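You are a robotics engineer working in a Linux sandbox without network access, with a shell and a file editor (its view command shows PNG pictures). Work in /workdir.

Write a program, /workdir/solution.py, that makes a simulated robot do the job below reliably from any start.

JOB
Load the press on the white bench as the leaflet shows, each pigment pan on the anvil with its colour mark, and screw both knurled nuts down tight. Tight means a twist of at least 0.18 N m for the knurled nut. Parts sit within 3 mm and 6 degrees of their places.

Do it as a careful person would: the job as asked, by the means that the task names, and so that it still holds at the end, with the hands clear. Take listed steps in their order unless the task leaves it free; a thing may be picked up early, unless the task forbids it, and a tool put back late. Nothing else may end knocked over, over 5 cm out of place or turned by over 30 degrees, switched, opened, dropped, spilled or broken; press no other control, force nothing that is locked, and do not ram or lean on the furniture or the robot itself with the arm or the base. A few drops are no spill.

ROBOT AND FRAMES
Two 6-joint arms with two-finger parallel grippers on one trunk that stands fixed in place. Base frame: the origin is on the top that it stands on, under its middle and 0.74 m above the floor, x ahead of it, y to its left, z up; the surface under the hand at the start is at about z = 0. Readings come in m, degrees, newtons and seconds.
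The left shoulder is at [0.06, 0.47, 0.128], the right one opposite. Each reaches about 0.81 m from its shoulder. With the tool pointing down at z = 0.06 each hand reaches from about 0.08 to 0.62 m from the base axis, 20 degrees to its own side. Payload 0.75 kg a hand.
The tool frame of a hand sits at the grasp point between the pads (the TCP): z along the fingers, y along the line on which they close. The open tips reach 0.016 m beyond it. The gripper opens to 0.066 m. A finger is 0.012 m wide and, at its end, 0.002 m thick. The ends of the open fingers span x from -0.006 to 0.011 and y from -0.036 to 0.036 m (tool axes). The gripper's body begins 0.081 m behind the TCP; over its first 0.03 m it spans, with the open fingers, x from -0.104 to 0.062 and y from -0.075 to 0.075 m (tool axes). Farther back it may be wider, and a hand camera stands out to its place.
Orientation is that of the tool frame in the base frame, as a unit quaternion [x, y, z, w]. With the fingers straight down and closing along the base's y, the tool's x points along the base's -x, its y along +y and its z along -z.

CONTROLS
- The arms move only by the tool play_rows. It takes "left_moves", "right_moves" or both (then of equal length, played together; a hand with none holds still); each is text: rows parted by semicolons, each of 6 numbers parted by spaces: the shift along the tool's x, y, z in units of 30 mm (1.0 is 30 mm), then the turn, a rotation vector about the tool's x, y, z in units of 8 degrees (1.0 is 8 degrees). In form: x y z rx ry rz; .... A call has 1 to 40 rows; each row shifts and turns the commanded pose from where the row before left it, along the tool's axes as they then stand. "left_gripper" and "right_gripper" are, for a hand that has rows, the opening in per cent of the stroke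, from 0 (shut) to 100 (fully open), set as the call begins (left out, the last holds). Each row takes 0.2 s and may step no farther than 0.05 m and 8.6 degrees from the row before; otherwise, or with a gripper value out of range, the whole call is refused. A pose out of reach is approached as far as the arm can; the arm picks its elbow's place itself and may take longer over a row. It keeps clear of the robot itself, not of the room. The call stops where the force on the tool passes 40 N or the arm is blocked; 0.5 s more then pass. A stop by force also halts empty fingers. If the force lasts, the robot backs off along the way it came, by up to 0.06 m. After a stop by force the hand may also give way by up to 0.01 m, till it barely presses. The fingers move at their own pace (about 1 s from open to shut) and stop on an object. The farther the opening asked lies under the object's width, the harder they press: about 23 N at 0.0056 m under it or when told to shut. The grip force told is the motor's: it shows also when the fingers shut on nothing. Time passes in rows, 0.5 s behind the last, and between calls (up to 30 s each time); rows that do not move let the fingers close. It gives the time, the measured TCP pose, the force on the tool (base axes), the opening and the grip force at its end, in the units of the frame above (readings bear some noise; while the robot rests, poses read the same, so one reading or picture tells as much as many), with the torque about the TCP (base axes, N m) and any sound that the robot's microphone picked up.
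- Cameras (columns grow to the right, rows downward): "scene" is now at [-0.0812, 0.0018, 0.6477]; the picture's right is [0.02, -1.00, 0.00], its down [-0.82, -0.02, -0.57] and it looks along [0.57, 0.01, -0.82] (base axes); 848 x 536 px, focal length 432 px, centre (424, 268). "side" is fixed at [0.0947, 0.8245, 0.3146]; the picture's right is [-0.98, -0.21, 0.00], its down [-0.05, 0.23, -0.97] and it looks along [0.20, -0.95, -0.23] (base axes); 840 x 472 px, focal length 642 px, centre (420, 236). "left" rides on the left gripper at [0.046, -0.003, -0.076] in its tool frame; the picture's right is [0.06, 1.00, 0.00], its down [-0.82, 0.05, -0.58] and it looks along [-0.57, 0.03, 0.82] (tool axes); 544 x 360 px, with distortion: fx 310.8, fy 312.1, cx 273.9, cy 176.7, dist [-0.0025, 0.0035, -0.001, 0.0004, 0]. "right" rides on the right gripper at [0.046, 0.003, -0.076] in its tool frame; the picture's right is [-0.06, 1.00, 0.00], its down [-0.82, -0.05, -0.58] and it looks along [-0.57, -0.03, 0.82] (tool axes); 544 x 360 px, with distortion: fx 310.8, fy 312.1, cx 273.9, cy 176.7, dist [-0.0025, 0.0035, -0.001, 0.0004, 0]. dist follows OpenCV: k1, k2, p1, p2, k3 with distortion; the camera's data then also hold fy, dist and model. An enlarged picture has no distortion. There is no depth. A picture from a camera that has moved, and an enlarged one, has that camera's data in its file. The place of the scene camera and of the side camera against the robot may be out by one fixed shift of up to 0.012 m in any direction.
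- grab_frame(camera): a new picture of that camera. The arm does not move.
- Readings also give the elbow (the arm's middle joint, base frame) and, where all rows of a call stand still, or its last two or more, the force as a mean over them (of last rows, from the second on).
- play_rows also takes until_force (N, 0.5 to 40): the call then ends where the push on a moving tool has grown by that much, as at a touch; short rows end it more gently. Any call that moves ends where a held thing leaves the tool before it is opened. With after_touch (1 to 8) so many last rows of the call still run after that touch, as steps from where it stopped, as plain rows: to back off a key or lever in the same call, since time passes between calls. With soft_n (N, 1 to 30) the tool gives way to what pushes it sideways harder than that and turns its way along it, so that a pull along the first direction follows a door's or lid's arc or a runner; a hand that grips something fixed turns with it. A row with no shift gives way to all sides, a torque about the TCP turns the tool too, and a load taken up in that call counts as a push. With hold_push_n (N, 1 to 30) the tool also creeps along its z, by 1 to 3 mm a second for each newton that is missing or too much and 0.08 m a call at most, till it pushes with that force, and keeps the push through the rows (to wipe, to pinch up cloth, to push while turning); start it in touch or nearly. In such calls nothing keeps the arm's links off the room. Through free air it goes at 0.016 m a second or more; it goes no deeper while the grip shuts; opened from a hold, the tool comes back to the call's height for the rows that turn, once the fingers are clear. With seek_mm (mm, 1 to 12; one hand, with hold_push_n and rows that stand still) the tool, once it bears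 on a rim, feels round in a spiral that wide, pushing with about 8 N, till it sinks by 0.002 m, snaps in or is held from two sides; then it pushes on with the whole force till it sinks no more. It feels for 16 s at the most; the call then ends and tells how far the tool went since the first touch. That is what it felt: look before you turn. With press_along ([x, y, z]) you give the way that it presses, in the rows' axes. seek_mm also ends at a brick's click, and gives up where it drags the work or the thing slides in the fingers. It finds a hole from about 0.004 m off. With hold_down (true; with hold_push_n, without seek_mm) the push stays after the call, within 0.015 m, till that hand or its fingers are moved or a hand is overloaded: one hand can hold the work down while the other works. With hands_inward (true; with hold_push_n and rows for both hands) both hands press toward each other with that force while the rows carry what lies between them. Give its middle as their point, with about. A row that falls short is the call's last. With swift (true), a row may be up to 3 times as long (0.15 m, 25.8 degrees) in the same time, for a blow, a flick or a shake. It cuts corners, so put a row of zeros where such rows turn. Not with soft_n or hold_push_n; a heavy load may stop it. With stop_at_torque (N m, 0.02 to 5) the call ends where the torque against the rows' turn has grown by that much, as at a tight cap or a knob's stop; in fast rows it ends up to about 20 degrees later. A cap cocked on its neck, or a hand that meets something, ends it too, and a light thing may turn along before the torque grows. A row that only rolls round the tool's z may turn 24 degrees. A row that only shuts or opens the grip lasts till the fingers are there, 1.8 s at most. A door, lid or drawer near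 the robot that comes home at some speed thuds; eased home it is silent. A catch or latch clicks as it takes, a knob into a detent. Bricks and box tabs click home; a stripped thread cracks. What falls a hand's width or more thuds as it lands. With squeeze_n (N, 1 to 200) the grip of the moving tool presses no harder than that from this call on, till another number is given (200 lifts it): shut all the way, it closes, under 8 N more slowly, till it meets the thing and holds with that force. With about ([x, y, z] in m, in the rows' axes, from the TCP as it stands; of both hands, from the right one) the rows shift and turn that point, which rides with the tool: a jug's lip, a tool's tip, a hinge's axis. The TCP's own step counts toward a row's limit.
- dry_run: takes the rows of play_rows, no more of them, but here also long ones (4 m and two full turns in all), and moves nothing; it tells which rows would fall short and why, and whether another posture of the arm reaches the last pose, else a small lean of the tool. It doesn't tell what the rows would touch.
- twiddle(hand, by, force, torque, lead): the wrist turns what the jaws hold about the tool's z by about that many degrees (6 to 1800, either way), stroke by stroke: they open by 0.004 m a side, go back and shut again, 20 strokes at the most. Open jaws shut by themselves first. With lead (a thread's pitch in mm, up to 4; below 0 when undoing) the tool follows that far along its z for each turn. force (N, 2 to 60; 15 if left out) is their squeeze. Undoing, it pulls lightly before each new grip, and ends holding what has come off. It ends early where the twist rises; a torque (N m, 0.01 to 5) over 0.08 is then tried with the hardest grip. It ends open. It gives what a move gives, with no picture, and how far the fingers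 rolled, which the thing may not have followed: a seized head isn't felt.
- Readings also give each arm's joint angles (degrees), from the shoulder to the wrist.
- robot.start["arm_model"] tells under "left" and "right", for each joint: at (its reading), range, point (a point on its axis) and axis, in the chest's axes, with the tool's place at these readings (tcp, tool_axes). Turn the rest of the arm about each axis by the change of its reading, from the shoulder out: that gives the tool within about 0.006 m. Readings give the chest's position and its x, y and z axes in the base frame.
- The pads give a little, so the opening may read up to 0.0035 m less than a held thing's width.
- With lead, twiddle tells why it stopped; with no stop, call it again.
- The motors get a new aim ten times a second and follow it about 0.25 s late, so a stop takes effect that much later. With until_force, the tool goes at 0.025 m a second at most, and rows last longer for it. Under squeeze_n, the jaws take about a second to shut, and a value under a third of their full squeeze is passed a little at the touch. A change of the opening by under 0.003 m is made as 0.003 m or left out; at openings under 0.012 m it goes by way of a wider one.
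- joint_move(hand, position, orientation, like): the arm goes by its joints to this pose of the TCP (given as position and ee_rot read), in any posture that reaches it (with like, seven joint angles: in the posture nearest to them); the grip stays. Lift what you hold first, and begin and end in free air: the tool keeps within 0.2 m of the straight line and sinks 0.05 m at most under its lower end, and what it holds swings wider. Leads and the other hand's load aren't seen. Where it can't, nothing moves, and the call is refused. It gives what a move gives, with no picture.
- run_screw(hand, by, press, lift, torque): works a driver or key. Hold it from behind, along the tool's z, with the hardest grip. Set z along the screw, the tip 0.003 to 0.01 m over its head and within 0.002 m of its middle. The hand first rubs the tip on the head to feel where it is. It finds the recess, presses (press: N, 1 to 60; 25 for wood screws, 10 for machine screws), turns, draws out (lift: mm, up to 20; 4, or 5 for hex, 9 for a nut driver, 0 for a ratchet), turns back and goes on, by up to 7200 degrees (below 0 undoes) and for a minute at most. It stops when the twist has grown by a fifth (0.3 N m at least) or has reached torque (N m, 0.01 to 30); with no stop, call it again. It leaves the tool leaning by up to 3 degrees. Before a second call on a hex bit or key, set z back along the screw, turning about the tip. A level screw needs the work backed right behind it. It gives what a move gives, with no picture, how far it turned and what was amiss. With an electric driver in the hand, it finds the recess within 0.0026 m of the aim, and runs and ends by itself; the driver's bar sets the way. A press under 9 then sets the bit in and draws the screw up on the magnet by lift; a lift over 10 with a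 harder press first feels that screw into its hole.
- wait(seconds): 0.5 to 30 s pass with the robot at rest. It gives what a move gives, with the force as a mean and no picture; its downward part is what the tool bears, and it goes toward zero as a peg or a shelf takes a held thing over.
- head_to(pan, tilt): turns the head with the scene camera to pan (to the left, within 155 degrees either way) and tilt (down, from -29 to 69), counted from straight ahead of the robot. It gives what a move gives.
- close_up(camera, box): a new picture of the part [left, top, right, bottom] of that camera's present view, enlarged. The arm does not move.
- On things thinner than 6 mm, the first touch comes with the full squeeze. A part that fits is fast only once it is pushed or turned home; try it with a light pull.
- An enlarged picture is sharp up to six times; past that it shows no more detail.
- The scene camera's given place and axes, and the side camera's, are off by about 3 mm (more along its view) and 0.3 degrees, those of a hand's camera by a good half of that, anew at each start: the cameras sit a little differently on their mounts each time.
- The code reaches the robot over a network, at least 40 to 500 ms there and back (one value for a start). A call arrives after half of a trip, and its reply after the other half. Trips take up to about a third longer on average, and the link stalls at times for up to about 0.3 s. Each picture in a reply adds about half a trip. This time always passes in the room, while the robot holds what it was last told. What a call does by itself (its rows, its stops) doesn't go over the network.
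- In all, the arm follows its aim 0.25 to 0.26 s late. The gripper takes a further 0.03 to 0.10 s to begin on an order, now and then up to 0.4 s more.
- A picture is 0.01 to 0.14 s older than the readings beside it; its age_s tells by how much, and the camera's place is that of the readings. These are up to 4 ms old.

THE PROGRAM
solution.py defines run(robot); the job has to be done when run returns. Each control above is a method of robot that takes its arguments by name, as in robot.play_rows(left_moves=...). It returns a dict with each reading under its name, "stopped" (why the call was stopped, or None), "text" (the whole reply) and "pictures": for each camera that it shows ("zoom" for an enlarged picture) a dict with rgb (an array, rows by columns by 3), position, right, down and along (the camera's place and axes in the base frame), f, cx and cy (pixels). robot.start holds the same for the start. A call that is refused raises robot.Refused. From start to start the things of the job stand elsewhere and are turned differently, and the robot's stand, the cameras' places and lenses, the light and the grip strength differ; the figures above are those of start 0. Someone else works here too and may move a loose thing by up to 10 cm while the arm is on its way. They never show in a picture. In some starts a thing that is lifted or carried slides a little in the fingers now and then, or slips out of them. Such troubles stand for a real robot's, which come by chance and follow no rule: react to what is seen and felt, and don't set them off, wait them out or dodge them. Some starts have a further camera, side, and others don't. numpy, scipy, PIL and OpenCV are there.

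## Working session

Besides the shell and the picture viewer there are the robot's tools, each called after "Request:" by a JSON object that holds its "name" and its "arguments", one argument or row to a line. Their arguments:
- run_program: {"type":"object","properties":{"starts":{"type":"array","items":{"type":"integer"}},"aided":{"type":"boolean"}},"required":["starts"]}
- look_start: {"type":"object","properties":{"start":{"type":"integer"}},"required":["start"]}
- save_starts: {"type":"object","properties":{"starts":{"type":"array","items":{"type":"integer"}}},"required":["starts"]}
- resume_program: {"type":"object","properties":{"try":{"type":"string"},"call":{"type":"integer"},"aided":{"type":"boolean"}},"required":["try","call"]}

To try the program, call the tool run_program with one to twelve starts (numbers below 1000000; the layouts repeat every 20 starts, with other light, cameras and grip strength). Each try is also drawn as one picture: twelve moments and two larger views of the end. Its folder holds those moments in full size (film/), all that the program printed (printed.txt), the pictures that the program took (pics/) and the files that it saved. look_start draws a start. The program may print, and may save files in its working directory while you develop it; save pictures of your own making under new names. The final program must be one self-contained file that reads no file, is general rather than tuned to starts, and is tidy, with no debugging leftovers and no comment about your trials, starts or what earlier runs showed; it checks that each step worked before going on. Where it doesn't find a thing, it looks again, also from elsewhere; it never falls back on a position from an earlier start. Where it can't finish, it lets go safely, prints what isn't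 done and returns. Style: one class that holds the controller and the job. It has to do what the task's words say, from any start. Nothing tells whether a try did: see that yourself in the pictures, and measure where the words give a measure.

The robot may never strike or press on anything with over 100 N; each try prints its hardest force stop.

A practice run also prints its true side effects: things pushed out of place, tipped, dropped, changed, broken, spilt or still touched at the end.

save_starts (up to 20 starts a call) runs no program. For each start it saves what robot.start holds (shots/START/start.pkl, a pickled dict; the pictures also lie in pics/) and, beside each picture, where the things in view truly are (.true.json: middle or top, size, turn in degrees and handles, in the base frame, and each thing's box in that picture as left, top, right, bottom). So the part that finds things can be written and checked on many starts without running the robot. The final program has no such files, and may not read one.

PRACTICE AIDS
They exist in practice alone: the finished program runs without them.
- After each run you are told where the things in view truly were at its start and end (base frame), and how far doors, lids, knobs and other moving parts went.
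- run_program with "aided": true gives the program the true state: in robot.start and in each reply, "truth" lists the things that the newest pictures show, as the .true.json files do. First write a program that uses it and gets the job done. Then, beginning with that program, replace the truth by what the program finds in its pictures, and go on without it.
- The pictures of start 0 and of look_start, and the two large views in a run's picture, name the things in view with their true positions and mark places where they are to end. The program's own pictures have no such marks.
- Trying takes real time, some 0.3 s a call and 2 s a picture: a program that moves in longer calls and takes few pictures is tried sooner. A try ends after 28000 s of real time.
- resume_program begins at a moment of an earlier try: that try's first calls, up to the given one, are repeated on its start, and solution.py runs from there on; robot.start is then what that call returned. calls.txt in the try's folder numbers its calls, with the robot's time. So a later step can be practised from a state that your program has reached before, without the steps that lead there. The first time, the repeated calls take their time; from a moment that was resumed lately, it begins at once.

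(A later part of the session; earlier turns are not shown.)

Request:
{"name": "run_program", "arguments": {
  "starts": [104,105,106,107,108,109,110,111,112,113,114,115]
}}

```text
start 104: the program ran to its end; ended at 3551 s after 1257 calls; force stops 0; side effects: none; picture: runs/074_start104/film.png
truly, at the start (base frame, m): three pan press middle [0.22, -0.041, 0.046], turned 144.0 degrees; pan of loose green pigment middle [0.269, 0.169, 0.015], turned -92.0 degrees; die collar middle [0.354, 0.31, 0.015], turned -92.0 degrees; pressing tile middle [0.434, 0.308, 0.014], turned -92.0 degrees; brass plunger middle [0.262, -0.247, 0.021], turned -92.0 degrees; pan of loose purple pigment middle [0.274, 0.313, 0.015], turned -92.0 degrees; die collar middle [0.351, 0.238, 0.015], turned -92.0 degrees; pressing tile middle [0.431, 0.236, 0.014], turned -92.0 degrees; brass plunger middle [0.259, -0.307, 0.021], turned -92.0 degrees; pan of loose orange pigment middle [0.271, 0.241, 0.015], turned -92.0 degrees; die collar middle [0.349, 0.166, 0.015], turned -92.0 degrees; pressing tile middle [0.429, 0.164, 0.014], turned -92.0 degrees; brass plunger middle [0.257, -0.367, 0.021], turned -92.0 degrees; guide plate middle [0.376, -0.312, 0.022], turned -92.0 degrees; pressure bar middle [0.444, -0.315, 0.018], turned -92.0 degrees; knurled nut middle [0.314, -0.269, 0.012], turned -92.0 degrees
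truly, at the end (base frame, m): three pan press middle [0.22, -0.041, 0.046], turned 144.0 degrees; pan of loose green pigment middle [0.272, -0.051, 0.02], turned -71.0 degrees; die collar middle [0.181, -0.012, 0.025], turned -98.0 degrees; pressing tile middle [0.434, 0.308, 0.014], turned -92.0 degrees; brass plunger middle [0.262, -0.247, 0.021], turned -92.0 degrees; pan of loose purple pigment middle [0.22, -0.04, 0.024], turned -98.0 degrees; die collar middle [0.22, -0.04, 0.025], turned -68.0 degrees; pressing tile middle [0.259, -0.07, 0.028], turned 53.0 degrees; brass plunger middle [0.259, -0.307, 0.021], turned -92.0 degrees; pan of loose orange pigment middle [0.181, -0.012, 0.024], turned -108.0 degrees; die collar middle [0.283, -0.031, 0.02], turned -49.0 degrees; pressing tile middle [0.281, -0.035, 0.013], turned -84.0 degrees; brass plunger middle [0.257, -0.367, 0.021], turned -92.0 degrees; guide plate middle [0.376, -0.312, 0.022], turned -92.0 degrees; pressure bar middle [0.444, -0.315, 0.018], turned -92.0 degrees; knurled nut middle [0.314, -0.269, 0.012], turned -92.0 degrees
Not finished (the tile is not in sight). Still to do: tile, tile, plunger, plunger, plunger, guide plate, pressure bar, knurled nut, tightening, knurled nut, tightening, tightening

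start 105: the program ran to its end; ended at 1973 s after 830 calls; force stops 0; side effects: none; picture: runs/074_start105/film.png
truly, at the start (base frame, m): three pan press middle [0.22, 0.0, 0.046], turned -17.0 degrees; pan of loose green pigment middle [0.266, 0.186, 0.015], turned -88.0 degrees; die collar middle [0.342, 0.332, 0.015], turned -88.0 degrees; pressing tile middle [0.422, 0.335, 0.014], turned -88.0 degrees; brass plunger middle [0.262, -0.19, 0.021], turned -90.0 degrees; pan of loose purple pigment middle [0.262, 0.33, 0.015], turned -88.0 degrees; die collar middle [0.344, 0.26, 0.015], turned -88.0 degrees; pressing tile middle [0.424, 0.263, 0.014], turned -88.0 degrees; brass plunger middle [0.262, -0.25, 0.021], turned -90.0 degrees; pan of loose orange pigment middle [0.264, 0.258, 0.015], turned -88.0 degrees; die collar middle [0.346, 0.188, 0.015], turned -88.0 degrees; pressing tile middle [0.426, 0.191, 0.014], turned -88.0 degrees; brass plunger middle [0.262, -0.31, 0.021], turned -90.0 degrees; guide plate middle [0.379, -0.25, 0.022], turned -90.0 degrees; pressure bar middle [0.447, -0.25, 0.018], turned -90.0 degrees; knurled nut middle [0.315, -0.21, 0.012], turned -90.0 degrees
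truly, at the end (base frame, m): three pan press middle [0.22, 0.0, 0.046], turned -17.0 degrees; pan of loose green pigment middle [0.174, 0.015, 0.024], turned -60.0 degrees; die collar middle [0.266, -0.014, 0.025], turned -75.0 degrees; pressing tile middle [0.266, -0.013, 0.029], turned -89.0 degrees; brass plunger middle [0.175, 0.015, 0.049], turned 13.0 degrees; pan of loose purple pigment middle [0.22, 0.0, 0.024], turned -74.0 degrees; die collar middle [0.221, 0.0, 0.025], turned -45.0 degrees; pressing tile middle [0.221, 0.001, 0.029], turned -91.0 degrees; brass plunger middle [0.22, 0.0, 0.049], turned -137.0 degrees; pan of loose orange pigment middle [0.266, -0.013, 0.024], turned -75.0 degrees; die collar middle [0.175, 0.015, 0.025], turned -44.0 degrees; pressing tile middle [0.174, 0.015, 0.029], turned -61.0 degrees; brass plunger middle [0.267, -0.014, 0.049], turned -138.0 degrees; guide plate middle [0.22, 0.0, 0.057], turned 163.0 degrees; pressure bar middle [0.22, -0.001, 0.071], turned 163.0 degrees; knurled nut middle [0.138, 0.026, 0.083], turned -85.0 degrees
The press is loaded and both nuts are tight.

start 106: the program ran to its end; ended at 1811 s after 827 calls; force stops 0; side effects: none; picture: runs/074_start106/film.png
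truly, at the start (base frame, m): three pan press middle [0.24, -0.006, 0.046], turned -162.0 degrees; pan of loose green pigment middle [0.263, 0.164, 0.015], turned -82.0 degrees; die collar middle [0.323, 0.318, 0.015], turned -82.0 degrees; pressing tile middle [0.402, 0.329, 0.014], turned -82.0 degrees; brass plunger middle [0.265, -0.248, 0.021], turned -94.0 degrees; pan of loose purple pigment middle [0.243, 0.307, 0.015], turned -82.0 degrees; die collar middle [0.333, 0.246, 0.015], turned -82.0 degrees; pressing tile middle [0.412, 0.258, 0.014], turned -82.0 degrees; brass plunger middle [0.261, -0.308, 0.021], turned -94.0 degrees; pan of loose orange pigment middle [0.253, 0.235, 0.015], turned -82.0 degrees; die collar middle [0.343, 0.175, 0.015], turned -82.0 degrees; pressing tile middle [0.422, 0.186, 0.014], turned -82.0 degrees; brass plunger middle [0.257, -0.367, 0.021], turned -94.0 degrees; guide plate middle [0.378, -0.315, 0.022], turned -94.0 degrees; pressure bar middle [0.445, -0.319, 0.018], turned -94.0 degrees; knurled nut middle [0.316, -0.271, 0.012], turned -94.0 degrees
truly, at the end (base frame, m): three pan press middle [0.24, -0.007, 0.046], turned -162.0 degrees; pan of loose green pigment middle [0.286, 0.007, 0.024], turned -17.0 degrees; die collar middle [0.194, -0.022, 0.025], turned 149.0 degrees; pressing tile middle [0.193, -0.022, 0.029], turned 146.0 degrees; brass plunger middle [0.287, 0.009, 0.049], turned -106.0 degrees; pan of loose purple pigment middle [0.241, -0.006, 0.024], turned -65.0 degrees; die collar middle [0.241, -0.006, 0.025], turned -15.0 degrees; pressing tile middle [0.241, -0.006, 0.029], turned -107.0 degrees; brass plunger middle [0.242, -0.006, 0.049], turned -104.0 degrees; pan of loose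 orange pigment middle [0.194, -0.022, 0.024], turned 146.0 degrees; die collar middle [0.287, 0.008, 0.025], turned -2.0 degrees; pressing tile middle [0.286, 0.007, 0.029], turned -20.0 degrees; brass plunger middle [0.195, -0.021, 0.049], turned -92.0 degrees; guide plate middle [0.241, -0.006, 0.057], turned -162.0 degrees; pressure bar middle [0.24, -0.007, 0.071], turned -162.0 degrees; knurled nut middle [0.322, 0.019, 0.083], turned -102.0 degrees
The press is loaded and both nuts are tight.

start 107: the program ran to its end; ended at 2303 s after 993 calls; force stops 0; side effects: none; picture: runs/074_start107/film.png
truly, at the start (base frame, m): three pan press middle [0.337, 0.082, 0.046], turned 126.0 degrees; pan of loose green pigment middle [0.279, 0.285, 0.015], turned -88.0 degrees; die collar middle [0.353, 0.432, 0.015], turned -88.0 degrees; pressing tile middle [0.433, 0.435, 0.014], turned -88.0 degrees; brass plunger middle [0.264, -0.155, 0.021], turned -87.0 degrees; pan of loose purple pigment middle [0.273, 0.428, 0.015], turned -88.0 degrees; die collar middle [0.356, 0.36, 0.015], turned -88.0 degrees; pressing tile middle [0.436, 0.363, 0.014], turned -88.0 degrees; brass plunger middle [0.267, -0.215, 0.021], turned -87.0 degrees; pan of loose orange pigment middle [0.276, 0.357, 0.015], turned -88.0 degrees; die collar middle [0.359, 0.288, 0.015], turned -88.0 degrees; pressing tile middle [0.439, 0.291, 0.014], turned -88.0 degrees; brass plunger middle [0.271, -0.275, 0.021], turned -87.0 degrees; guide plate middle [0.384, -0.208, 0.022], turned -87.0 degrees; pressure bar middle [0.452, -0.204, 0.018], turned -87.0 degrees; knurled nut middle [0.318, -0.172, 0.012], turned -87.0 degrees
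truly, at the end (base frame, m): three pan press middle [0.337, 0.082, 0.046], turned 125.0 degrees; pan of loose green pigment middle [0.364, 0.042, 0.024], turned -101.0 degrees; die collar middle [0.31, 0.121, 0.025], turned -143.0 degrees; pressing tile middle [0.311, 0.122, 0.029], turned -142.0 degrees; brass plunger middle [0.364, 0.042, 0.049], turned -68.0 degrees; pan of loose purple pigment middle [0.336, 0.082, 0.024], turned -144.0 degrees; die collar middle [0.336, 0.081, 0.025], turned -83.0 degrees; pressing tile middle [0.336, 0.081, 0.029], turned -127.0 degrees; brass plunger middle [0.337, 0.081, 0.049], turned -96.0 degrees; pan of loose orange pigment middle [0.31, 0.122, 0.024], turned -114.0 degrees; die collar middle [0.364, 0.042, 0.025], turned -82.0 degrees; pressing tile middle [0.363, 0.042, 0.029], turned -98.0 degrees; brass plunger middle [0.309, 0.121, 0.049], turned 8.0 degrees; guide plate middle [0.337, 0.081, 0.057], turned -54.0 degrees; pressure bar middle [0.337, 0.081, 0.071], turned -55.0 degrees; knurled nut middle [0.387, 0.012, 0.083], turned -128.0 degrees
The press is loaded and both nuts are tight.

start 108: the program ran to its end; ended at 1868 s after 901 calls; force stops 0; side effects: none; picture: runs/074_start108/film.png
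truly, at the start (base frame, m): three pan press middle [0.308, 0.119, 0.046], turned -18.0 degrees; pan of loose green pigment middle [0.248, 0.284, 0.015], turned -84.0 degrees; die collar middle [0.314, 0.436, 0.015], turned -84.0 degrees; pressing tile middle [0.393, 0.443, 0.014], turned -84.0 degrees; brass plunger middle [0.26, -0.171, 0.021], turned -91.0 degrees; pan of loose purple pigment middle [0.234, 0.428, 0.015], turned -84.0 degrees; die collar middle [0.321, 0.364, 0.015], turned -84.0 degrees; pressing tile middle [0.4, 0.372, 0.014], turned -84.0 degrees; brass plunger middle [0.259, -0.231, 0.021], turned -91.0 degrees; pan of loose orange pigment middle [0.241, 0.356, 0.015], turned -84.0 degrees; die collar middle [0.328, 0.292, 0.015], turned -84.0 degrees; pressing tile middle [0.407, 0.3, 0.014], turned -84.0 degrees; brass plunger middle [0.259, -0.291, 0.021], turned -91.0 degrees; guide plate middle [0.376, -0.232, 0.022], turned -91.0 degrees; pressure bar middle [0.444, -0.233, 0.018], turned -91.0 degrees; knurled nut middle [0.313, -0.192, 0.012], turned -91.0 degrees
truly, at the end (base frame, m): three pan press middle [0.308, 0.118, 0.046], turned -18.0 degrees; pan of loose green pigment middle [0.263, 0.134, 0.024], turned -55.0 degrees; die collar middle [0.354, 0.105, 0.025], turned -87.0 degrees; pressing tile middle [0.354, 0.105, 0.029], turned -101.0 degrees; brass plunger middle [0.263, 0.132, 0.049], turned 11.0 degrees; pan of loose purple pigment middle [0.308, 0.118, 0.024], turned -87.0 degrees; die collar middle [0.308, 0.117, 0.025], turned -42.0 degrees; pressing tile middle [0.309, 0.117, 0.029], turned -102.0 degrees; brass plunger middle [0.308, 0.118, 0.049], turned -4.0 degrees; pan of loose orange pigment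 middle [0.354, 0.104, 0.024], turned -72.0 degrees; die collar middle [0.263, 0.133, 0.025], turned -57.0 degrees; pressing tile middle [0.262, 0.134, 0.029], turned -62.0 degrees; brass plunger middle [0.354, 0.104, 0.049], turned 42.0 degrees; guide plate middle [0.308, 0.118, 0.057], turned -18.0 degrees; pressure bar middle [0.307, 0.118, 0.071], turned -18.0 degrees; knurled nut middle [0.226, 0.145, 0.083], turned -45.0 degrees
The press is loaded and both nuts are tight.

start 109: the program ran to its end; ended at 1717 s after 837 calls; force stops 0; side effects: none; picture: runs/074_start109/film.png
truly, at the start (base frame, m): three pan press middle [0.372, -0.026, 0.046], turned 130.0 degrees; pan of loose green pigment middle [0.268, 0.178, 0.015], turned -91.0 degrees; die collar middle [0.352, 0.32, 0.015], turned -91.0 degrees; pressing tile middle [0.431, 0.318, 0.014], turned -91.0 degrees; brass plunger middle [0.259, -0.237, 0.021], turned -93.0 degrees; pan of loose purple pigment middle [0.272, 0.322, 0.015], turned -91.0 degrees; die collar middle [0.35, 0.248, 0.015], turned -91.0 degrees; pressing tile middle [0.43, 0.246, 0.014], turned -91.0 degrees; brass plunger middle [0.256, -0.297, 0.021], turned -93.0 degrees; pan of loose orange pigment middle [0.27, 0.25, 0.015], turned -91.0 degrees; die collar middle [0.348, 0.176, 0.015], turned -91.0 degrees; pressing tile middle [0.428, 0.174, 0.014], turned -91.0 degrees; brass plunger middle [0.253, -0.357, 0.021], turned -93.0 degrees; guide plate middle [0.373, -0.303, 0.022], turned -93.0 degrees; pressure bar middle [0.441, -0.306, 0.018], turned -93.0 degrees; knurled nut middle [0.311, -0.26, 0.012], turned -93.0 degrees
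truly, at the end (base frame, m): three pan press middle [0.372, -0.026, 0.046], turned 130.0 degrees; pan of loose green pigment middle [0.403, -0.063, 0.024], turned -83.0 degrees; die collar middle [0.341, 0.011, 0.025], turned -118.0 degrees; pressing tile middle [0.341, 0.01, 0.029], turned -113.0 degrees; brass plunger middle [0.404, -0.064, 0.049], turned -23.0 degrees; pan of loose purple pigment middle [0.372, -0.026, 0.024], turned -127.0 degrees; die collar middle [0.373, -0.026, 0.025], turned -111.0 degrees; pressing tile middle [0.372, -0.026, 0.029], turned -126.0 degrees; brass plunger middle [0.373, -0.027, 0.049], turned -53.0 degrees; pan of loose orange pigment middle [0.341, 0.011, 0.024], turned -98.0 degrees; die collar middle [0.403, -0.064, 0.025], turned -86.0 degrees; pressing tile middle [0.403, -0.065, 0.029], turned -96.0 degrees; brass plunger middle [0.341, 0.011, 0.049], turned -19.0 degrees; guide plate middle [0.373, -0.026, 0.057], turned -50.0 degrees; pressure bar middle [0.373, -0.027, 0.071], turned -50.0 degrees; knurled nut middle [0.428, -0.092, 0.083], turned -130.0 degrees
The press is loaded and both nuts are tight.

start 110: the program ran to its end; ended at 1880 s after 808 calls; force stops 0; side effects: none; picture: runs/074_start110/film.png
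truly, at the start (base frame, m): three pan press middle [0.309, -0.078, 0.046], turned 89.0 degrees; pan of loose green pigment middle [0.21, 0.129, 0.015], turned -83.0 degrees; die collar middle [0.273, 0.281, 0.015], turned -83.0 degrees; pressing tile middle [0.352, 0.29, 0.014], turned -83.0 degrees; brass plunger middle [0.204, -0.293, 0.021], turned -88.0 degrees; pan of loose purple pigment middle [0.193, 0.272, 0.015], turned -83.0 degrees; die collar middle [0.281, 0.209, 0.015], turned -83.0 degrees; pressing tile middle [0.36, 0.218, 0.014], turned -83.0 degrees; brass plunger middle [0.206, -0.353, 0.021], turned -88.0 degrees; pan of loose orange pigment middle [0.201, 0.2, 0.015], turned -83.0 degrees; die collar middle [0.289, 0.138, 0.015], turned -83.0 degrees; pressing tile middle [0.369, 0.147, 0.014], turned -83.0 degrees; brass plunger middle [0.208, -0.413, 0.021], turned -88.0 degrees; guide plate middle [0.323, -0.349, 0.022], turned -88.0 degrees; pressure bar middle [0.391, -0.347, 0.018], turned -88.0 degrees; knurled nut middle [0.258, -0.311, 0.012], turned -88.0 degrees
truly, at the end (base frame, m): three pan press middle [0.31, -0.078, 0.046], turned 89.0 degrees; pan of loose green pigment middle [0.31, -0.126, 0.024], turned -71.0 degrees; die collar middle [0.311, -0.03, 0.025], turned -129.0 degrees; pressing tile middle [0.312, -0.03, 0.029], turned -142.0 degrees; brass plunger middle [0.309, -0.127, 0.049], turned -28.0 degrees; pan of loose purple pigment middle [0.31, -0.078, 0.024], turned -98.0 degrees; die collar middle [0.31, -0.078, 0.025], turned -82.0 degrees; pressing tile middle [0.311, -0.077, 0.029], turned -101.0 degrees; brass plunger middle [0.31, -0.078, 0.049], turned -77.0 degrees; pan of loose orange pigment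 middle [0.312, -0.03, 0.024], turned 37.0 degrees; die collar middle [0.309, -0.127, 0.025], turned -98.0 degrees; pressing tile middle [0.31, -0.126, 0.029], turned -132.0 degrees; brass plunger middle [0.311, -0.03, 0.049], turned -14.0 degrees; guide plate middle [0.311, -0.078, 0.057], turned -91.0 degrees; pressure bar middle [0.31, -0.079, 0.071], turned -91.0 degrees; knurled nut middle [0.309, -0.164, 0.083], turned -88.0 degrees
The press is loaded and both nuts are tight.

start 111: the program ran to its end; ended at 4591 s after 1531 calls; force stops 0; side effects: none; picture: runs/074_start111/film.png
truly, at the start (base frame, m): three pan press middle [0.178, -0.074, 0.046], turned 126.0 degrees; pan of loose green pigment middle [0.211, 0.141, 0.015], turned -84.0 degrees; die collar middle [0.277, 0.292, 0.015], turned -84.0 degrees; pressing tile middle [0.356, 0.299, 0.014], turned -84.0 degrees; brass plunger middle [0.212, -0.29, 0.021], turned -90.0 degrees; pan of loose purple pigment middle [0.197, 0.284, 0.015], turned -84.0 degrees; die collar middle [0.283, 0.22, 0.015], turned -84.0 degrees; pressing tile middle [0.363, 0.228, 0.014], turned -84.0 degrees; brass plunger middle [0.212, -0.35, 0.021], turned -90.0 degrees; pan of loose orange pigment middle [0.204, 0.212, 0.015], turned -84.0 degrees; die collar middle [0.29, 0.148, 0.015], turned -84.0 degrees; pressing tile middle [0.37, 0.156, 0.014], turned -84.0 degrees; brass plunger middle [0.212, -0.41, 0.021], turned -90.0 degrees; guide plate middle [0.331, -0.235, 0.022], turned 89.0 degrees; pressure bar middle [0.397, -0.35, 0.018], turned -90.0 degrees; knurled nut middle [0.265, -0.31, 0.012], turned -90.0 degrees
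truly, at the end (base frame, m): three pan press middle [0.178, -0.074, 0.046], turned 126.0 degrees; pan of loose green pigment middle [0.206, -0.112, 0.024], turned -101.0 degrees; die collar middle [0.149, -0.034, 0.025], turned -95.0 degrees; pressing tile middle [0.179, -0.075, 0.03], turned -138.0 degrees; brass plunger middle [0.212, -0.29, 0.021], turned -90.0 degrees; pan of loose purple pigment middle [0.178, -0.074, 0.024], turned -125.0 degrees; die collar middle [0.179, -0.074, 0.025], turned -87.0 degrees; pressing tile middle [0.206, -0.112, 0.036], turned 41.0 degrees; brass plunger middle [0.212, -0.35, 0.021], turned -90.0 degrees; pan of loose orange pigment middle [0.149, -0.035, 0.024], turned -93.0 degrees; die collar middle [0.206, -0.112, 0.025], turned -98.0 degrees; pressing tile middle [0.206, -0.112, 0.03], turned 136.0 degrees; brass plunger middle [0.212, -0.41, 0.021], turned -90.0 degrees; guide plate middle [0.331, -0.235, 0.022], turned 89.0 degrees; pressure bar middle [0.397, -0.35, 0.018], turned -90.0 degrees; knurled nut middle [0.265, -0.31, 0.012], turned -90.0 degrees
Not finished (the tile is not in sight). Still to do: tile, plunger, plunger, plunger, guide plate, pressure bar, knurled nut, tightening, knurled nut, tightening, tightening

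start 112: the program ran to its end; ended at 2227 s after 910 calls; force stops 0; side effects: none; picture: runs/074_start112/film.png
truly, at the start (base frame, m): three pan press middle [0.327, 0.04, 0.046], turned -63.0 degrees; pan of loose green pigment middle [0.226, 0.252, 0.015], turned -89.0 degrees; die collar middle [0.303, 0.397, 0.015], turned -89.0 degrees; pressing tile middle [0.383, 0.399, 0.014], turned -89.0 degrees; brass plunger middle [0.215, -0.243, 0.021], turned -88.0 degrees; pan of loose purple pigment middle [0.223, 0.396, 0.015], turned -89.0 degrees; die collar middle [0.305, 0.325, 0.015], turned -89.0 degrees; pressing tile middle [0.385, 0.327, 0.014], turned -89.0 degrees; brass plunger middle [0.218, -0.302, 0.021], turned -88.0 degrees; pan of loose orange pigment middle [0.225, 0.324, 0.015], turned -89.0 degrees; die collar middle [0.306, 0.253, 0.015], turned -89.0 degrees; pressing tile middle [0.386, 0.255, 0.014], turned -89.0 degrees; brass plunger middle [0.22, -0.362, 0.021], turned -88.0 degrees; guide plate middle [0.335, -0.298, 0.022], turned -88.0 degrees; pressure bar middle [0.402, -0.295, 0.018], turned -88.0 degrees; knurled nut middle [0.269, -0.26, 0.012], turned -88.0 degrees
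truly, at the end (base frame, m): three pan press middle [0.327, 0.04, 0.046], turned -63.0 degrees; pan of loose green pigment middle [0.306, 0.083, 0.024], turned -102.0 degrees; die collar middle [0.35, -0.002, 0.025], turned -89.0 degrees; pressing tile middle [0.351, -0.002, 0.029], turned -135.0 degrees; brass plunger middle [0.305, 0.083, 0.049], turned -76.0 degrees; pan of loose purple pigment middle [0.328, 0.041, 0.024], turned -123.0 degrees; die collar middle [0.328, 0.04, 0.025], turned -93.0 degrees; pressing tile middle [0.328, 0.041, 0.029], turned -108.0 degrees; brass plunger middle [0.327, 0.039, 0.049], turned -76.0 degrees; pan of loose orange pigment middle [0.35, -0.002, 0.024], turned -105.0 degrees; die collar middle [0.306, 0.083, 0.025], turned -92.0 degrees; pressing tile middle [0.306, 0.082, 0.029], turned -107.0 degrees; brass plunger middle [0.35, -0.002, 0.049], turned 0.0 degrees; guide plate middle [0.328, 0.041, 0.057], turned -63.0 degrees; pressure bar middle [0.328, 0.04, 0.071], turned -63.0 degrees; knurled nut middle [0.288, 0.117, 0.083], turned -39.0 degrees
The press is loaded and both nuts are tight.

start 113: the program ran to its end; ended at 1874 s after 874 calls; force stops 0; side effects: none; picture: runs/074_start113/film.png
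truly, at the start (base frame, m): three pan press middle [0.377, -0.041, 0.046], turned 6.0 degrees; pan of loose green pigment middle [0.25, 0.185, 0.015], turned -84.0 degrees; die collar middle [0.314, 0.337, 0.015], turned -84.0 degrees; pressing tile middle [0.394, 0.345, 0.014], turned -84.0 degrees; brass plunger middle [0.258, -0.246, 0.021], turned -90.0 degrees; pan of loose purple pigment middle [0.235, 0.328, 0.015], turned -84.0 degrees; die collar middle [0.322, 0.265, 0.015], turned -84.0 degrees; pressing tile middle [0.402, 0.273, 0.014], turned -84.0 degrees; brass plunger middle [0.258, -0.306, 0.021], turned -90.0 degrees; pan of loose orange pigment middle [0.242, 0.257, 0.015], turned -84.0 degrees; die collar middle [0.329, 0.193, 0.015], turned -84.0 degrees; pressing tile middle [0.409, 0.202, 0.014], turned -84.0 degrees; brass plunger middle [0.259, -0.366, 0.021], turned -90.0 degrees; guide plate middle [0.371, -0.268, 0.022], turned 85.0 degrees; pressure bar middle [0.443, -0.306, 0.018], turned -90.0 degrees; knurled nut middle [0.311, -0.266, 0.012], turned -90.0 degrees
truly, at the end (base frame, m): three pan press middle [0.377, -0.042, 0.046], turned 5.0 degrees; pan of loose green pigment middle [0.329, -0.046, 0.024], turned -141.0 degrees; die collar middle [0.425, -0.037, 0.025], turned -67.0 degrees; pressing tile middle [0.426, -0.037, 0.029], turned -81.0 degrees; brass plunger middle [0.329, -0.047, 0.049], turned -115.0 degrees; pan of loose purple pigment middle [0.377, -0.043, 0.024], turned -110.0 degrees; die collar middle [0.377, -0.043, 0.025], turned -46.0 degrees; pressing tile middle [0.376, -0.042, 0.029], turned -162.0 degrees; brass plunger middle [0.377, -0.043, 0.049], turned -145.0 degrees; pan of loose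 orange pigment middle [0.425, -0.037, 0.024], turned -94.0 degrees; die collar middle [0.329, -0.046, 0.025], turned -35.0 degrees; pressing tile middle [0.329, -0.047, 0.029], turned -162.0 degrees; brass plunger middle [0.425, -0.038, 0.049], turned -85.0 degrees; guide plate middle [0.377, -0.043, 0.057], turned 5.0 degrees; pressure bar middle [0.377, -0.043, 0.071], turned -175.0 degrees; knurled nut middle [0.291, -0.05, 0.083], turned -94.0 degrees
The press is loaded and both nuts are tight.

start 114: the program ran to its end; ended at 1918 s after 884 calls; force stops 0; side effects: none; picture: runs/074_start114/film.png
truly, at the start (base frame, m): three pan press middle [0.383, 0.061, 0.046], turned -153.0 degrees; pan of loose green pigment middle [0.263, 0.23, 0.015], turned -83.0 degrees; die collar middle [0.326, 0.383, 0.015], turned -83.0 degrees; pressing tile middle [0.405, 0.392, 0.014], turned -83.0 degrees; brass plunger middle [0.269, -0.181, 0.021], turned -91.0 degrees; pan of loose purple pigment middle [0.246, 0.373, 0.015], turned -83.0 degrees; die collar middle [0.334, 0.311, 0.015], turned -83.0 degrees; pressing tile middle [0.414, 0.32, 0.014], turned -83.0 degrees; brass plunger middle [0.268, -0.241, 0.021], turned -91.0 degrees; pan of loose orange pigment middle [0.255, 0.302, 0.015], turned -83.0 degrees; die collar middle [0.343, 0.239, 0.015], turned -83.0 degrees; pressing tile middle [0.422, 0.249, 0.014], turned -83.0 degrees; brass plunger middle [0.267, -0.301, 0.021], turned -91.0 degrees; guide plate middle [0.385, -0.243, 0.022], turned -91.0 degrees; pressure bar middle [0.453, -0.244, 0.018], turned -91.0 degrees; knurled nut middle [0.321, -0.202, 0.012], turned -91.0 degrees
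truly, at the end (base frame, m): three pan press middle [0.384, 0.06, 0.046], turned -153.0 degrees; pan of loose green pigment middle [0.426, 0.081, 0.024], turned -9.0 degrees; die collar middle [0.341, 0.039, 0.025], turned 138.0 degrees; pressing tile middle [0.342, 0.04, 0.029], turned -40.0 degrees; brass plunger middle [0.427, 0.081, 0.049], turned 57.0 degrees; pan of loose purple pigment middle [0.384, 0.06, 0.024], turned -55.0 degrees; die collar middle [0.385, 0.06, 0.025], turned 3.0 degrees; pressing tile middle [0.385, 0.06, 0.029], turned -117.0 degrees; brass plunger middle [0.385, 0.06, 0.049], turned -93.0 degrees; pan of loose orange pigment middle [0.341, 0.039, 0.024], turned 149.0 degrees; die collar middle [0.426, 0.081, 0.025], turned 6.0 degrees; pressing tile middle [0.425, 0.082, 0.029], turned -9.0 degrees; brass plunger middle [0.342, 0.039, 0.049], turned -93.0 degrees; guide plate middle [0.385, 0.06, 0.057], turned 26.0 degrees; pressure bar middle [0.383, 0.06, 0.071], turned 27.0 degrees; knurled nut middle [0.461, 0.098, 0.083], turned -28.0 degrees
The press is loaded and both nuts are tight.

start 115: the program ran to its end; ended at 2072 s after 892 calls; force stops 0; side effects: none; picture: runs/074_start115/film.png
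truly, at the start (base frame, m): three pan press middle [0.328, 0.042, 0.046], turned 125.0 degrees; pan of loose green pigment middle [0.269, 0.261, 0.015], turned -92.0 degrees; die collar middle [0.353, 0.403, 0.015], turned -92.0 degrees; pressing tile middle [0.433, 0.401, 0.014], turned -92.0 degrees; brass plunger middle [0.262, -0.165, 0.021], turned -89.0 degrees; pan of loose purple pigment middle [0.273, 0.405, 0.015], turned -92.0 degrees; die collar middle [0.351, 0.331, 0.015], turned -92.0 degrees; pressing tile middle [0.431, 0.329, 0.014], turned -92.0 degrees; brass plunger middle [0.263, -0.225, 0.021], turned -89.0 degrees; pan of loose orange pigment middle [0.271, 0.333, 0.015], turned -92.0 degrees; die collar middle [0.349, 0.259, 0.015], turned -92.0 degrees; pressing tile middle [0.429, 0.257, 0.014], turned -92.0 degrees; brass plunger middle [0.265, -0.285, 0.021], turned -89.0 degrees; guide plate middle [0.38, -0.223, 0.022], turned -89.0 degrees; pressure bar middle [0.448, -0.221, 0.018], turned -89.0 degrees; knurled nut middle [0.316, -0.184, 0.012], turned -89.0 degrees
truly, at the end (base frame, m): three pan press middle [0.328, 0.042, 0.046], turned 125.0 degrees; pan of loose green pigment middle [0.355, 0.002, 0.024], turned -99.0 degrees; die collar middle [0.3, 0.081, 0.025], turned -86.0 degrees; pressing tile middle [0.3, 0.081, 0.029], turned -131.0 degrees; brass plunger middle [0.356, 0.003, 0.049], turned -57.0 degrees; pan of loose purple pigment middle [0.328, 0.042, 0.024], turned -145.0 degrees; die collar middle [0.328, 0.042, 0.025], turned -98.0 degrees; pressing tile middle [0.329, 0.043, 0.029], turned -129.0 degrees; brass plunger middle [0.328, 0.041, 0.049], turned -99.0 degrees; pan of loose orange pigment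 middle [0.301, 0.081, 0.024], turned -116.0 degrees; die collar middle [0.355, 0.003, 0.025], turned -86.0 degrees; pressing tile middle [0.356, 0.003, 0.029], turned -101.0 degrees; brass plunger middle [0.3, 0.08, 0.049], turned -39.0 degrees; guide plate middle [0.327, 0.041, 0.057], turned 125.0 degrees; pressure bar middle [0.328, 0.042, 0.071], turned 125.0 degrees; knurled nut middle [0.378, -0.029, 0.083], turned -108.0 degrees
The press is loaded and both nuts are tight.
```

```bash
cd /workdir/runs; ls 074_start104 074_start104/pics | head -20; cat ../dev/t26.py; head -c 1500 074_start104/calls.txt; echo; grep -n -i "left the\|slip\|thud\|sound" 074_start104/calls.txt | cut -c1-250 | head -20;  grep -n -i "left the\|slip\|thud\|sound" 074_start111/calls.txt | cut -c1-250 | head -20
```

```text
074_start104:
calls.txt
film
film.png
pics
printed.txt
solution.py

074_start104/pics:
000_left.json
000_left.png
000_right.json
000_right.png
000_scene.json
000_scene.png
000_side.json
000_side.png
004_left.json
004_left.png
006_left.json
from rp import *
run=sys.argv[1]
P=pictures(run); ims=[]
for k in map(int,sys.argv[2:]):
    im=load(P[k])['rgb']; im=cv2.resize(np.clip((im/255.)**.75*255,0,255).astype(np.uint8),(780,510)); cv2.putText(im,str(k),(5,25),0,.8,(255,255,0),2); ims.append(im)
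ims+=[ims[0]*0]*(len(ims)%2)
cv2.imwrite('/tmp/m.png',np.vstack([np.hstack(ims[i:i+2]) for i in range(0,len(ims),2)])[...,::-1])
1 3.6 s play_rows
2 5.5 s play_rows
3 5.6 s grab_frame
4 8.6 s play_rows
5 8.8 s grab_frame
6 12.9 s play_rows
7 13.1 s grab_frame
8 16.8 s play_rows
9 18.7 s play_rows
10 18.9 s grab_frame
11 21.9 s play_rows
12 22.1 s grab_frame
13 26.4 s play_rows
14 26.6 s grab_frame
15 29.9 s play_rows
16 32.8 s play_rows
17 34.0 s head_to
18 34.1 s grab_frame
19 34.5 s close_up
20 34.8 s close_up
21 35.0 s close_up
22 64.8 s play_rows
23 64.9 s grab_frame
24 69.0 s play_rows
25 69.2 s close_up
26 72.0 s play_rows
27 74.4 s play_rows
28 76.9 s play_rows
29 79.4 s play_rows
30 81.0 s play_rows
31 83.1 s play_rows
32 88.0 s play_rows
33 88.1 s close_up
34 88.5 s grab_frame
35 93.4 s play_rows
36 93.6 s grab_frame
37 97.1 s play_rows
38 99.6 s play_rows
39 102.1 s play_rows
40 102.2 s close_up
41 102.5 s grab_frame
42 105.6 s play_rows
43 106.9 s play_rows
44 108.4 s play_rows
45 110.3 s play_rows
46 110.4 s grab_frame
47 111.3 s close_up
48 116.9 s play_rows
49 117.1 s grab_frame
50 121.1 s play_rows
51 123.5 s play_rows
52 123.7 s close_up
53 126.5 s play_rows
54 128.0 s play_rows
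55 130.1 s play_rows
56 136.4 s play_rows
57 136.6 s close_up
58 136.8 s grab_frame
59 141.1 s play_rows
60 141.3 s grab_frame
61 144.8 s play_rows
62 147.3 s play_rows
63 147.4 s close_up
64 147.7 s grab_frame
65 150.9 s play_rows
66 153.3 s play_rows
67 155.8 s play_rows
68 158.3 s play_rows
69 159.5 s play_rows
70 161.0 s play_rows
71 162.9 s play_rows
72 163.1 s grab_frame
73 164.0 s close_up
74 169.3 s play
```

View /workdir/runs/074_start104/film.png

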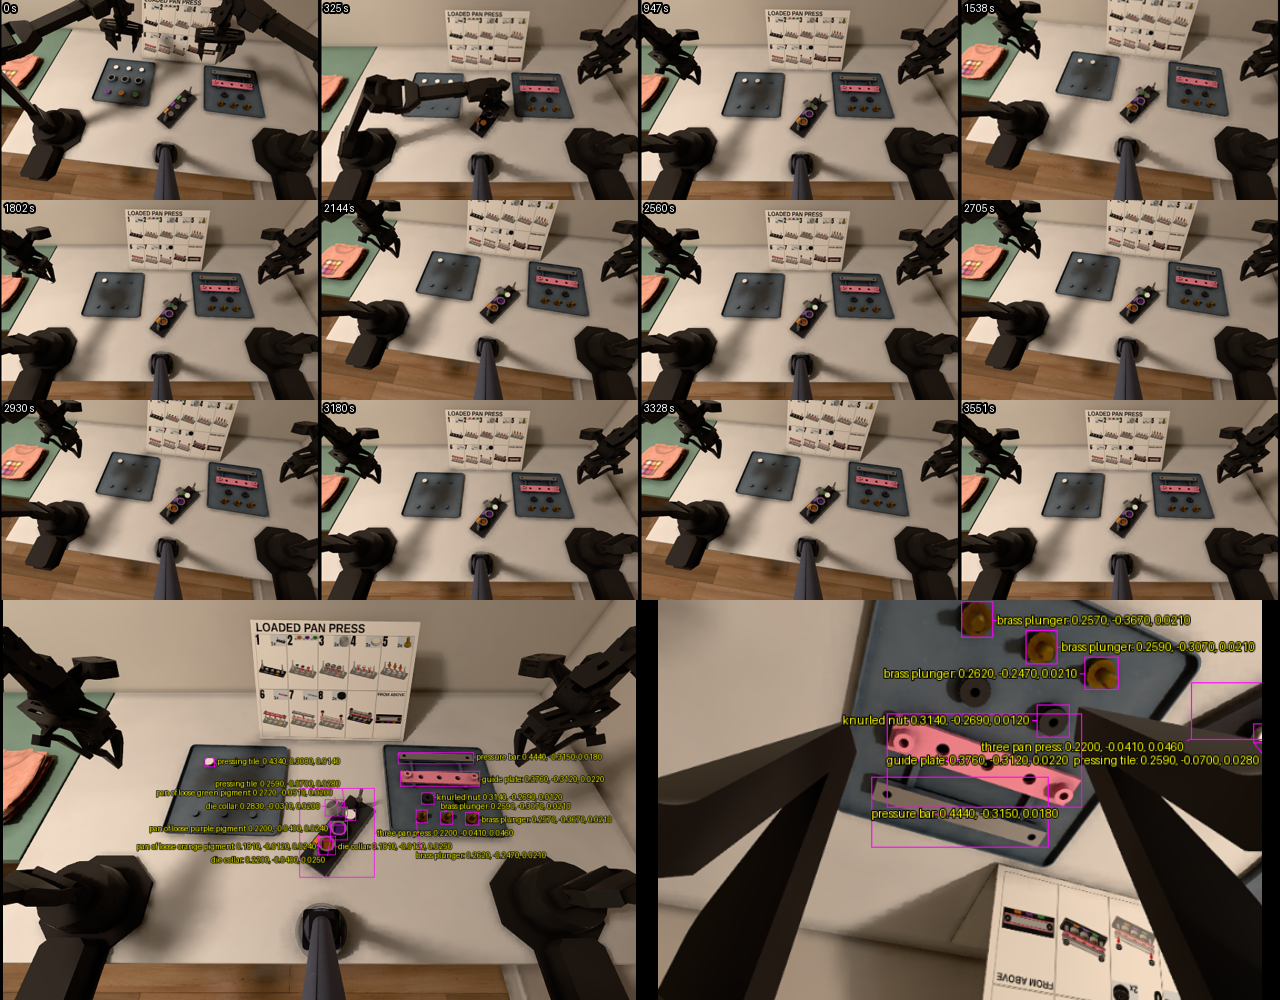

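View /workdir/runs/074_start111/film.png

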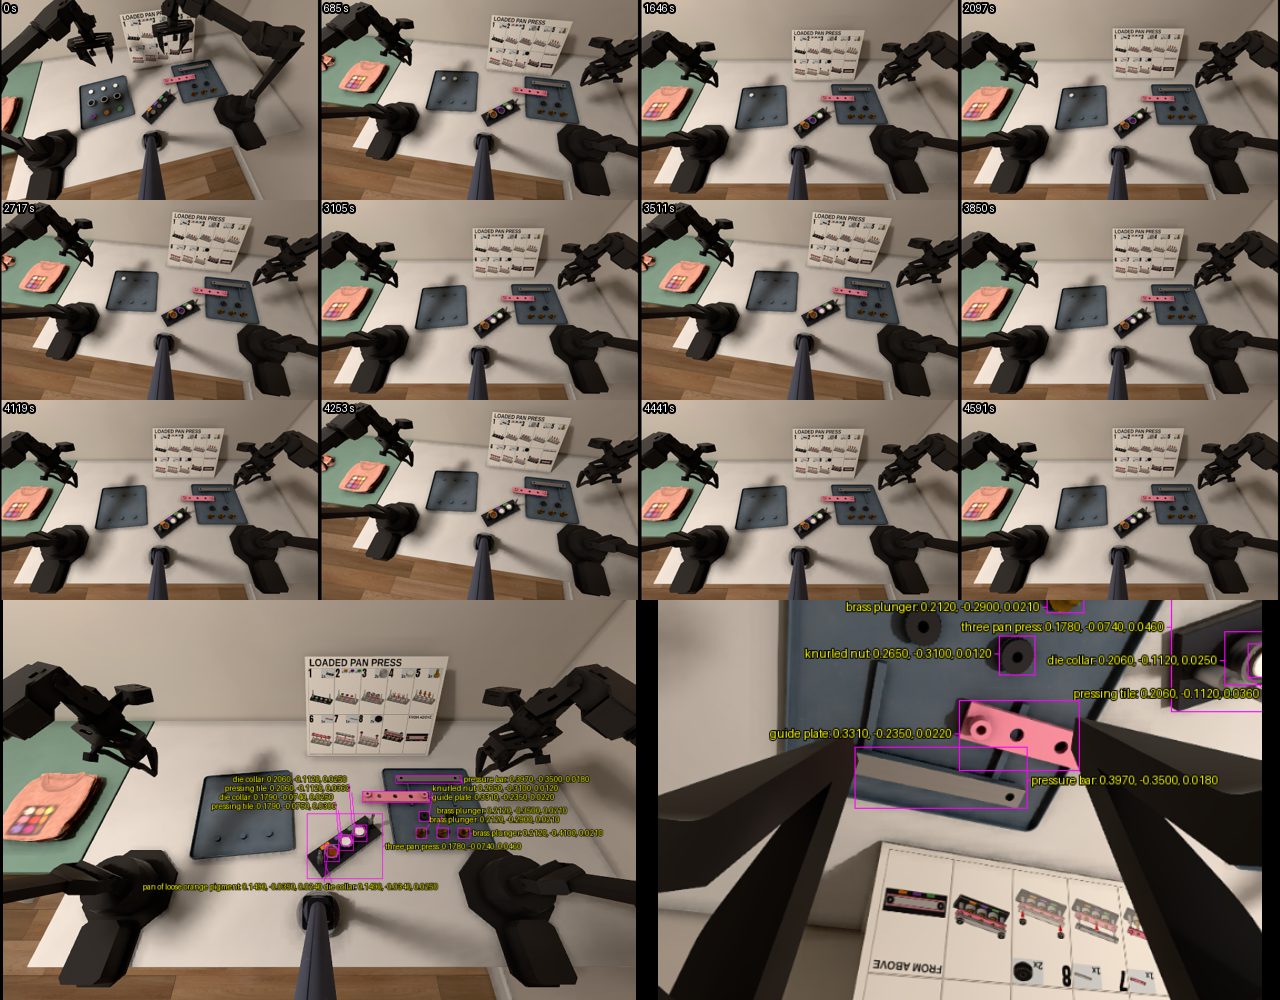

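```bash
cd /workdir/runs; for s in 104 111; do echo $s; grep -n "head_to" 074_start$s/calls.txt | awk '{print $1,$2}' | tr '\n' ';' | cut -c1-600; echo; done; a=$(grep head_to 074_start104/calls.txt | sed -n 2p | cut -d' ' -f1); sed -n "$((a-62)),$((a+2))p" 074_start104/calls.txt | tr '\n' ';'; echo; a=$(grep head_to 074_start111/calls.txt | sed -n 2p | cut -d' ' -f1); sed -n "$((a-45)),$((a+2))p" 074_start111/calls.txt | tr '\n' ';'
```

```text
104
17:17 34.0;223:223 464.2;230:230 481.2;256:256 548.3;263:263 566.6;291:291 672.5;301:301 701.6;308:308 717.6;336:336 817.4;346:346 843.1;353:353 856.7;380:380 946.5;387:387 962.1;397:397 989.7;404:404 1004.1;432:432 1101.3;439:439 1115.6;449:449 1140.1;456:456 1153.2;483:483 1245.9;490:490 1260.8;513:513 1330.7;520:520 1345.1;548:548 1442.3;555:555 1457.8;579:579 1538.8;586:586 1553.5;614:614 1651.5;621:621 1665.6;647:647 1745.2;658:658 1773.3;669:669 1801.4;683:683 1834.2;690:690 1849.6;713:713 1918.8;757:757 2020.0;764:764 2034.6;791:791 2127.6;798:798 2143.4;821:821 2225.8;828:828 2239.8;85

111
17:17 35.5;204:204 455.5;219:219 505.1;226:226 522.6;250:250 594.4;257:257 613.5;275:275 668.0;282:282 684.5;431:431 1044.0;438:438 1061.0;464:464 1149.9;471:471 1165.7;499:499 1261.5;506:506 1276.1;526:526 1339.3;533:533 1354.5;561:561 1451.3;568:568 1467.5;588:588 1534.3;595:595 1550.4;622:622 1646.1;629:629 1661.3;639:639 1689.9;646:646 1705.3;674:674 1803.1;681:681 1819.3;702:702 1875.9;709:709 1893.9;737:737 1997.0;744:744 2012.7;768:768 2097.2;775:775 2112.7;803:803 2214.7;810:810 2230.8;838:838 2329.5;845:845 2345.3;873:873 2446.5;883:883 2474.7;890:890 2491.6;917:917 2591.5;924:924 260

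161 335.7 s play_rows;162 335.9 s grab_frame;163 341.7 s play_rows;164 344.1 s play_rows;165 344.3 s close_up;166 347.0 s play_rows;167 349.4 s play_rows;168 351.9 s play_rows;169 353.4 s play_rows;170 355.4 s play_rows;171 361.7 s play_rows;172 361.9 s close_up;173 362.4 s grab_frame;174 367.3 s play_rows;175 369.8 s play_rows;176 369.9 s grab_frame;177 374.0 s play_rows;178 374.1 s close_up;179 374.4 s grab_frame;180 378.1 s play_rows;181 380.6 s play_rows;182 381.8 s play_rows;183 383.1 s play_rows;184 384.4 s play_rows;185 385.6 s play_rows;186 386.9 s play_rows;187 388.2 s play_rows;188 389.6 s play_rows;189 391.5 s play_rows;190 391.7 s grab_frame;191 393.2 s close_up;192 398.7 s play_rows;193 398.8 s grab_frame;194 403.7 s play_rows;195 406.2 s play_rows;196 406.4 s close_up;197 409.0 s play_rows;198 411.5 s play_rows;199 414.0 s play_rows;200 415.4 s play_rows;201 417.5 s play_rows;202 423.2 s play_rows;203 423.4 s close_up;204 423.7 s grab_frame;205 428.4 s play_rows;206 430.9 s play_rows;207 431.0 s grab_frame;208 434.8 s play_rows;209 434.9 s close_up;210 435.2 s grab_frame;211 438.6 s play_rows;212 441.1 s play_rows;213 443.6 s play_rows;214 444.8 s play_rows;215 446.1 s play_rows;216 447.4 s play_rows;217 448.9 s play_rows;218 450.7 s play_rows;219 450.9 s grab_frame;220 452.2 s close_up;221 457.0 s play_rows;222 463.1 s play_rows;223 464.2 s head_to;224 464.4 s grab_frame;225 464.7 s close_up;
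159 352.7 s play_rows;160 354.7 s play_rows;161 355.0 s grab_frame;162 356.6 s close_up;163 362.2 s play_rows;164 362.5 s grab_frame;165 367.9 s play_rows;166 370.5 s play_rows;167 370.7 s close_up;168 373.5 s play_rows;169 375.2 s play_rows;170 377.4 s play_rows;171 383.7 s play_rows;172 384.0 s close_up;173 384.6 s grab_frame;174 389.9 s play_rows;175 390.2 s grab_frame;176 394.4 s play_rows;177 396.9 s play_rows;178 399.5 s play_rows;179 399.8 s close_up;180 400.2 s grab_frame;181 403.9 s play_rows;182 405.3 s play_rows;183 406.7 s play_rows;184 408.0 s play_rows;185 409.4 s play_rows;186 410.8 s play_rows;187 412.2 s play_rows;188 414.6 s play_rows;189 416.6 s play_rows;190 416.8 s grab_frame;191 418.6 s close_up;192 424.2 s play_rows;193 424.4 s grab_frame;194 429.4 s play_rows;195 429.6 s close_up;196 432.3 s play_rows;197 435.0 s play_rows;198 436.5 s play_rows;199 438.7 s play_rows;200 444.7 s play_rows;201 446.6 s play_rows;202 448.6 s play_rows;203 454.3 s play_rows;204 455.5 s head_to;205 455.8 s grab_frame;206 456.2 s close_up;
```

```bash
cd /workdir/dev; python3 t26.py ../runs/074_start104 134 135 191 204 209 210 219 220 2>&1 | tail -3; ls ../runs/074_start104/pics | grep png | sed -n 60,90p | tr '\n' ' '
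```

```text
    im=load(P[k])['rgb']; im=cv2.resize(np.clip((im/255.)**.75*255,0,255).astype(np.uint8),(780,510)); cv2.putText(im,str(k),(5,25),0,.8,(255,255,0),2); ims.append(im)
            ~^^^
KeyError: 134
103_zoom.png 1040_left.png 1042_left.png 1044_left.png 1046_left.png 1048_left.png 104_left.png 1051_right.png 1053_right.png 1055_right.png 1057_right.png 1060_scene.png 1061_zoom.png 1062_zoom.png 1063_zoom.png 1064_zoom.png 1065_zoom.png 1067_scene.png 1068_zoom.png 1069_zoom.png 106_left.png 1070_zoom.png 1071_zoom.png 1072_zoom.png 1074_left.png 1076_left.png 1078_left.png 1080_left.png 1082_left.png 1085_right.png 1087_right.png 
```

```bash
cd /workdir/dev; sed -n 105,162p ../runs/074_start104/calls.txt | grep -v play_rows | tr '\n' ';'; python3 t26.py ../runs/074_start104 191 204 207 209 210 219 220 225 2>&1 | tail -3; cp /tmp/m.png /tmp/m1.png;  python3 t26.py ../runs/074_start111 191 193 195 206 207 2>&1 | tail -3; sed -n 204,300p ../runs/074_start111/calls.txt | tr '\n' ';' | sed 's/ s / /g'
```

```text
105 229.4 s close_up;110 241.1 s close_up;111 241.5 s grab_frame;114 248.9 s grab_frame;116 252.9 s close_up;117 253.2 s grab_frame;127 267.6 s grab_frame;128 268.7 s close_up;130 274.2 s grab_frame;133 281.4 s close_up;138 293.6 s close_up;139 294.0 s grab_frame;142 301.3 s grab_frame;144 305.2 s close_up;145 305.5 s grab_frame;159 328.9 s grab_frame;160 330.1 s close_up;162 335.9 s grab_frame;204 455.5 head_to;205 455.8 grab_frame;206 456.2 close_up;207 456.6 close_up;208 457.0 close_up;209 475.4 play_rows;210 475.7 grab_frame;211 477.7 close_up;212 483.2 play_rows;213 483.4 grab_frame;214 487.2 play_rows;215 490.8 play_rows;216 493.7 play_rows;217 495.7 play_rows;218 503.9 play_rows;219 505.1 head_to;220 505.4 grab_frame;221 505.9 close_up;222 506.3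 close_up;223 506.7 close_up;224 519.4 close_up;225 519.8 close_up;226 522.6 head_to;227 523.0 grab_frame;228 523.3 close_up;229 523.7 close_up;230 524.1 close_up;231 537.2 close_up;232 537.6 close_up;233 545.5 play_rows;234 545.8 grab_frame;235 553.1 play_rows;236 553.4 grab_frame;237 555.1 close_up;238 563.7 play_rows;239 564.0 grab_frame;240 569.1 play_rows;241 571.7 play_rows;242 572.0 close_up;243 574.7 play_rows;244 577.3 play_rows;245 579.0 play_rows;246 580.8 play_rows;247 582.7 play_rows;248 591.5 play_rows;249 593.0 play_rows;250 594.4 head_to;251 594.7 grab_frame;252 595.2 close_up;253 595.8 close_up;254 596.2 close_up;255 610.2 close_up;256 610.6 close_up;257 613.5 head_to;258 613.7 grab_frame;259 614.1 close_up;260 614.5 close_up;261 615.0 close_up;262 633.9 play_rows;263 634.2 grab_frame;264 636.0 close_up;265 644.0 play_rows;266 644.3 grab_frame;267 649.9 play_rows;268 652.4 play_rows;269 652.6 close_up;270 655.4 play_rows;271 657.2 play_rows;272 659.0 play_rows;273 660.9 play_rows;274 666.7 play_rows;275 668.0 head_to;276 668.3 grab_frame;277 668.7 close_up;278 669.1 close_up;279 669.5 close_up;280 681.2 close_up;281 681.5 close_up;282 684.5 head_to;283 684.8 grab_frame;284 685.2 close_up;285 685.6 close_up;286 686.0 close_up;287 698.3 close_up;288 698.7 close_up;289 705.6 play_rows;290 706.0 grab_frame;291 716.5 play_rows;292 719.5 play_rows;293 719.7 grab_frame;294 729.5 play_rows;295 729.8 grab_frame;296 738.0 play_rows;297 738.3 grab_frame;298 748.0 play_rows;299 748.2 grab_frame;300 759.6 play_rows;
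```

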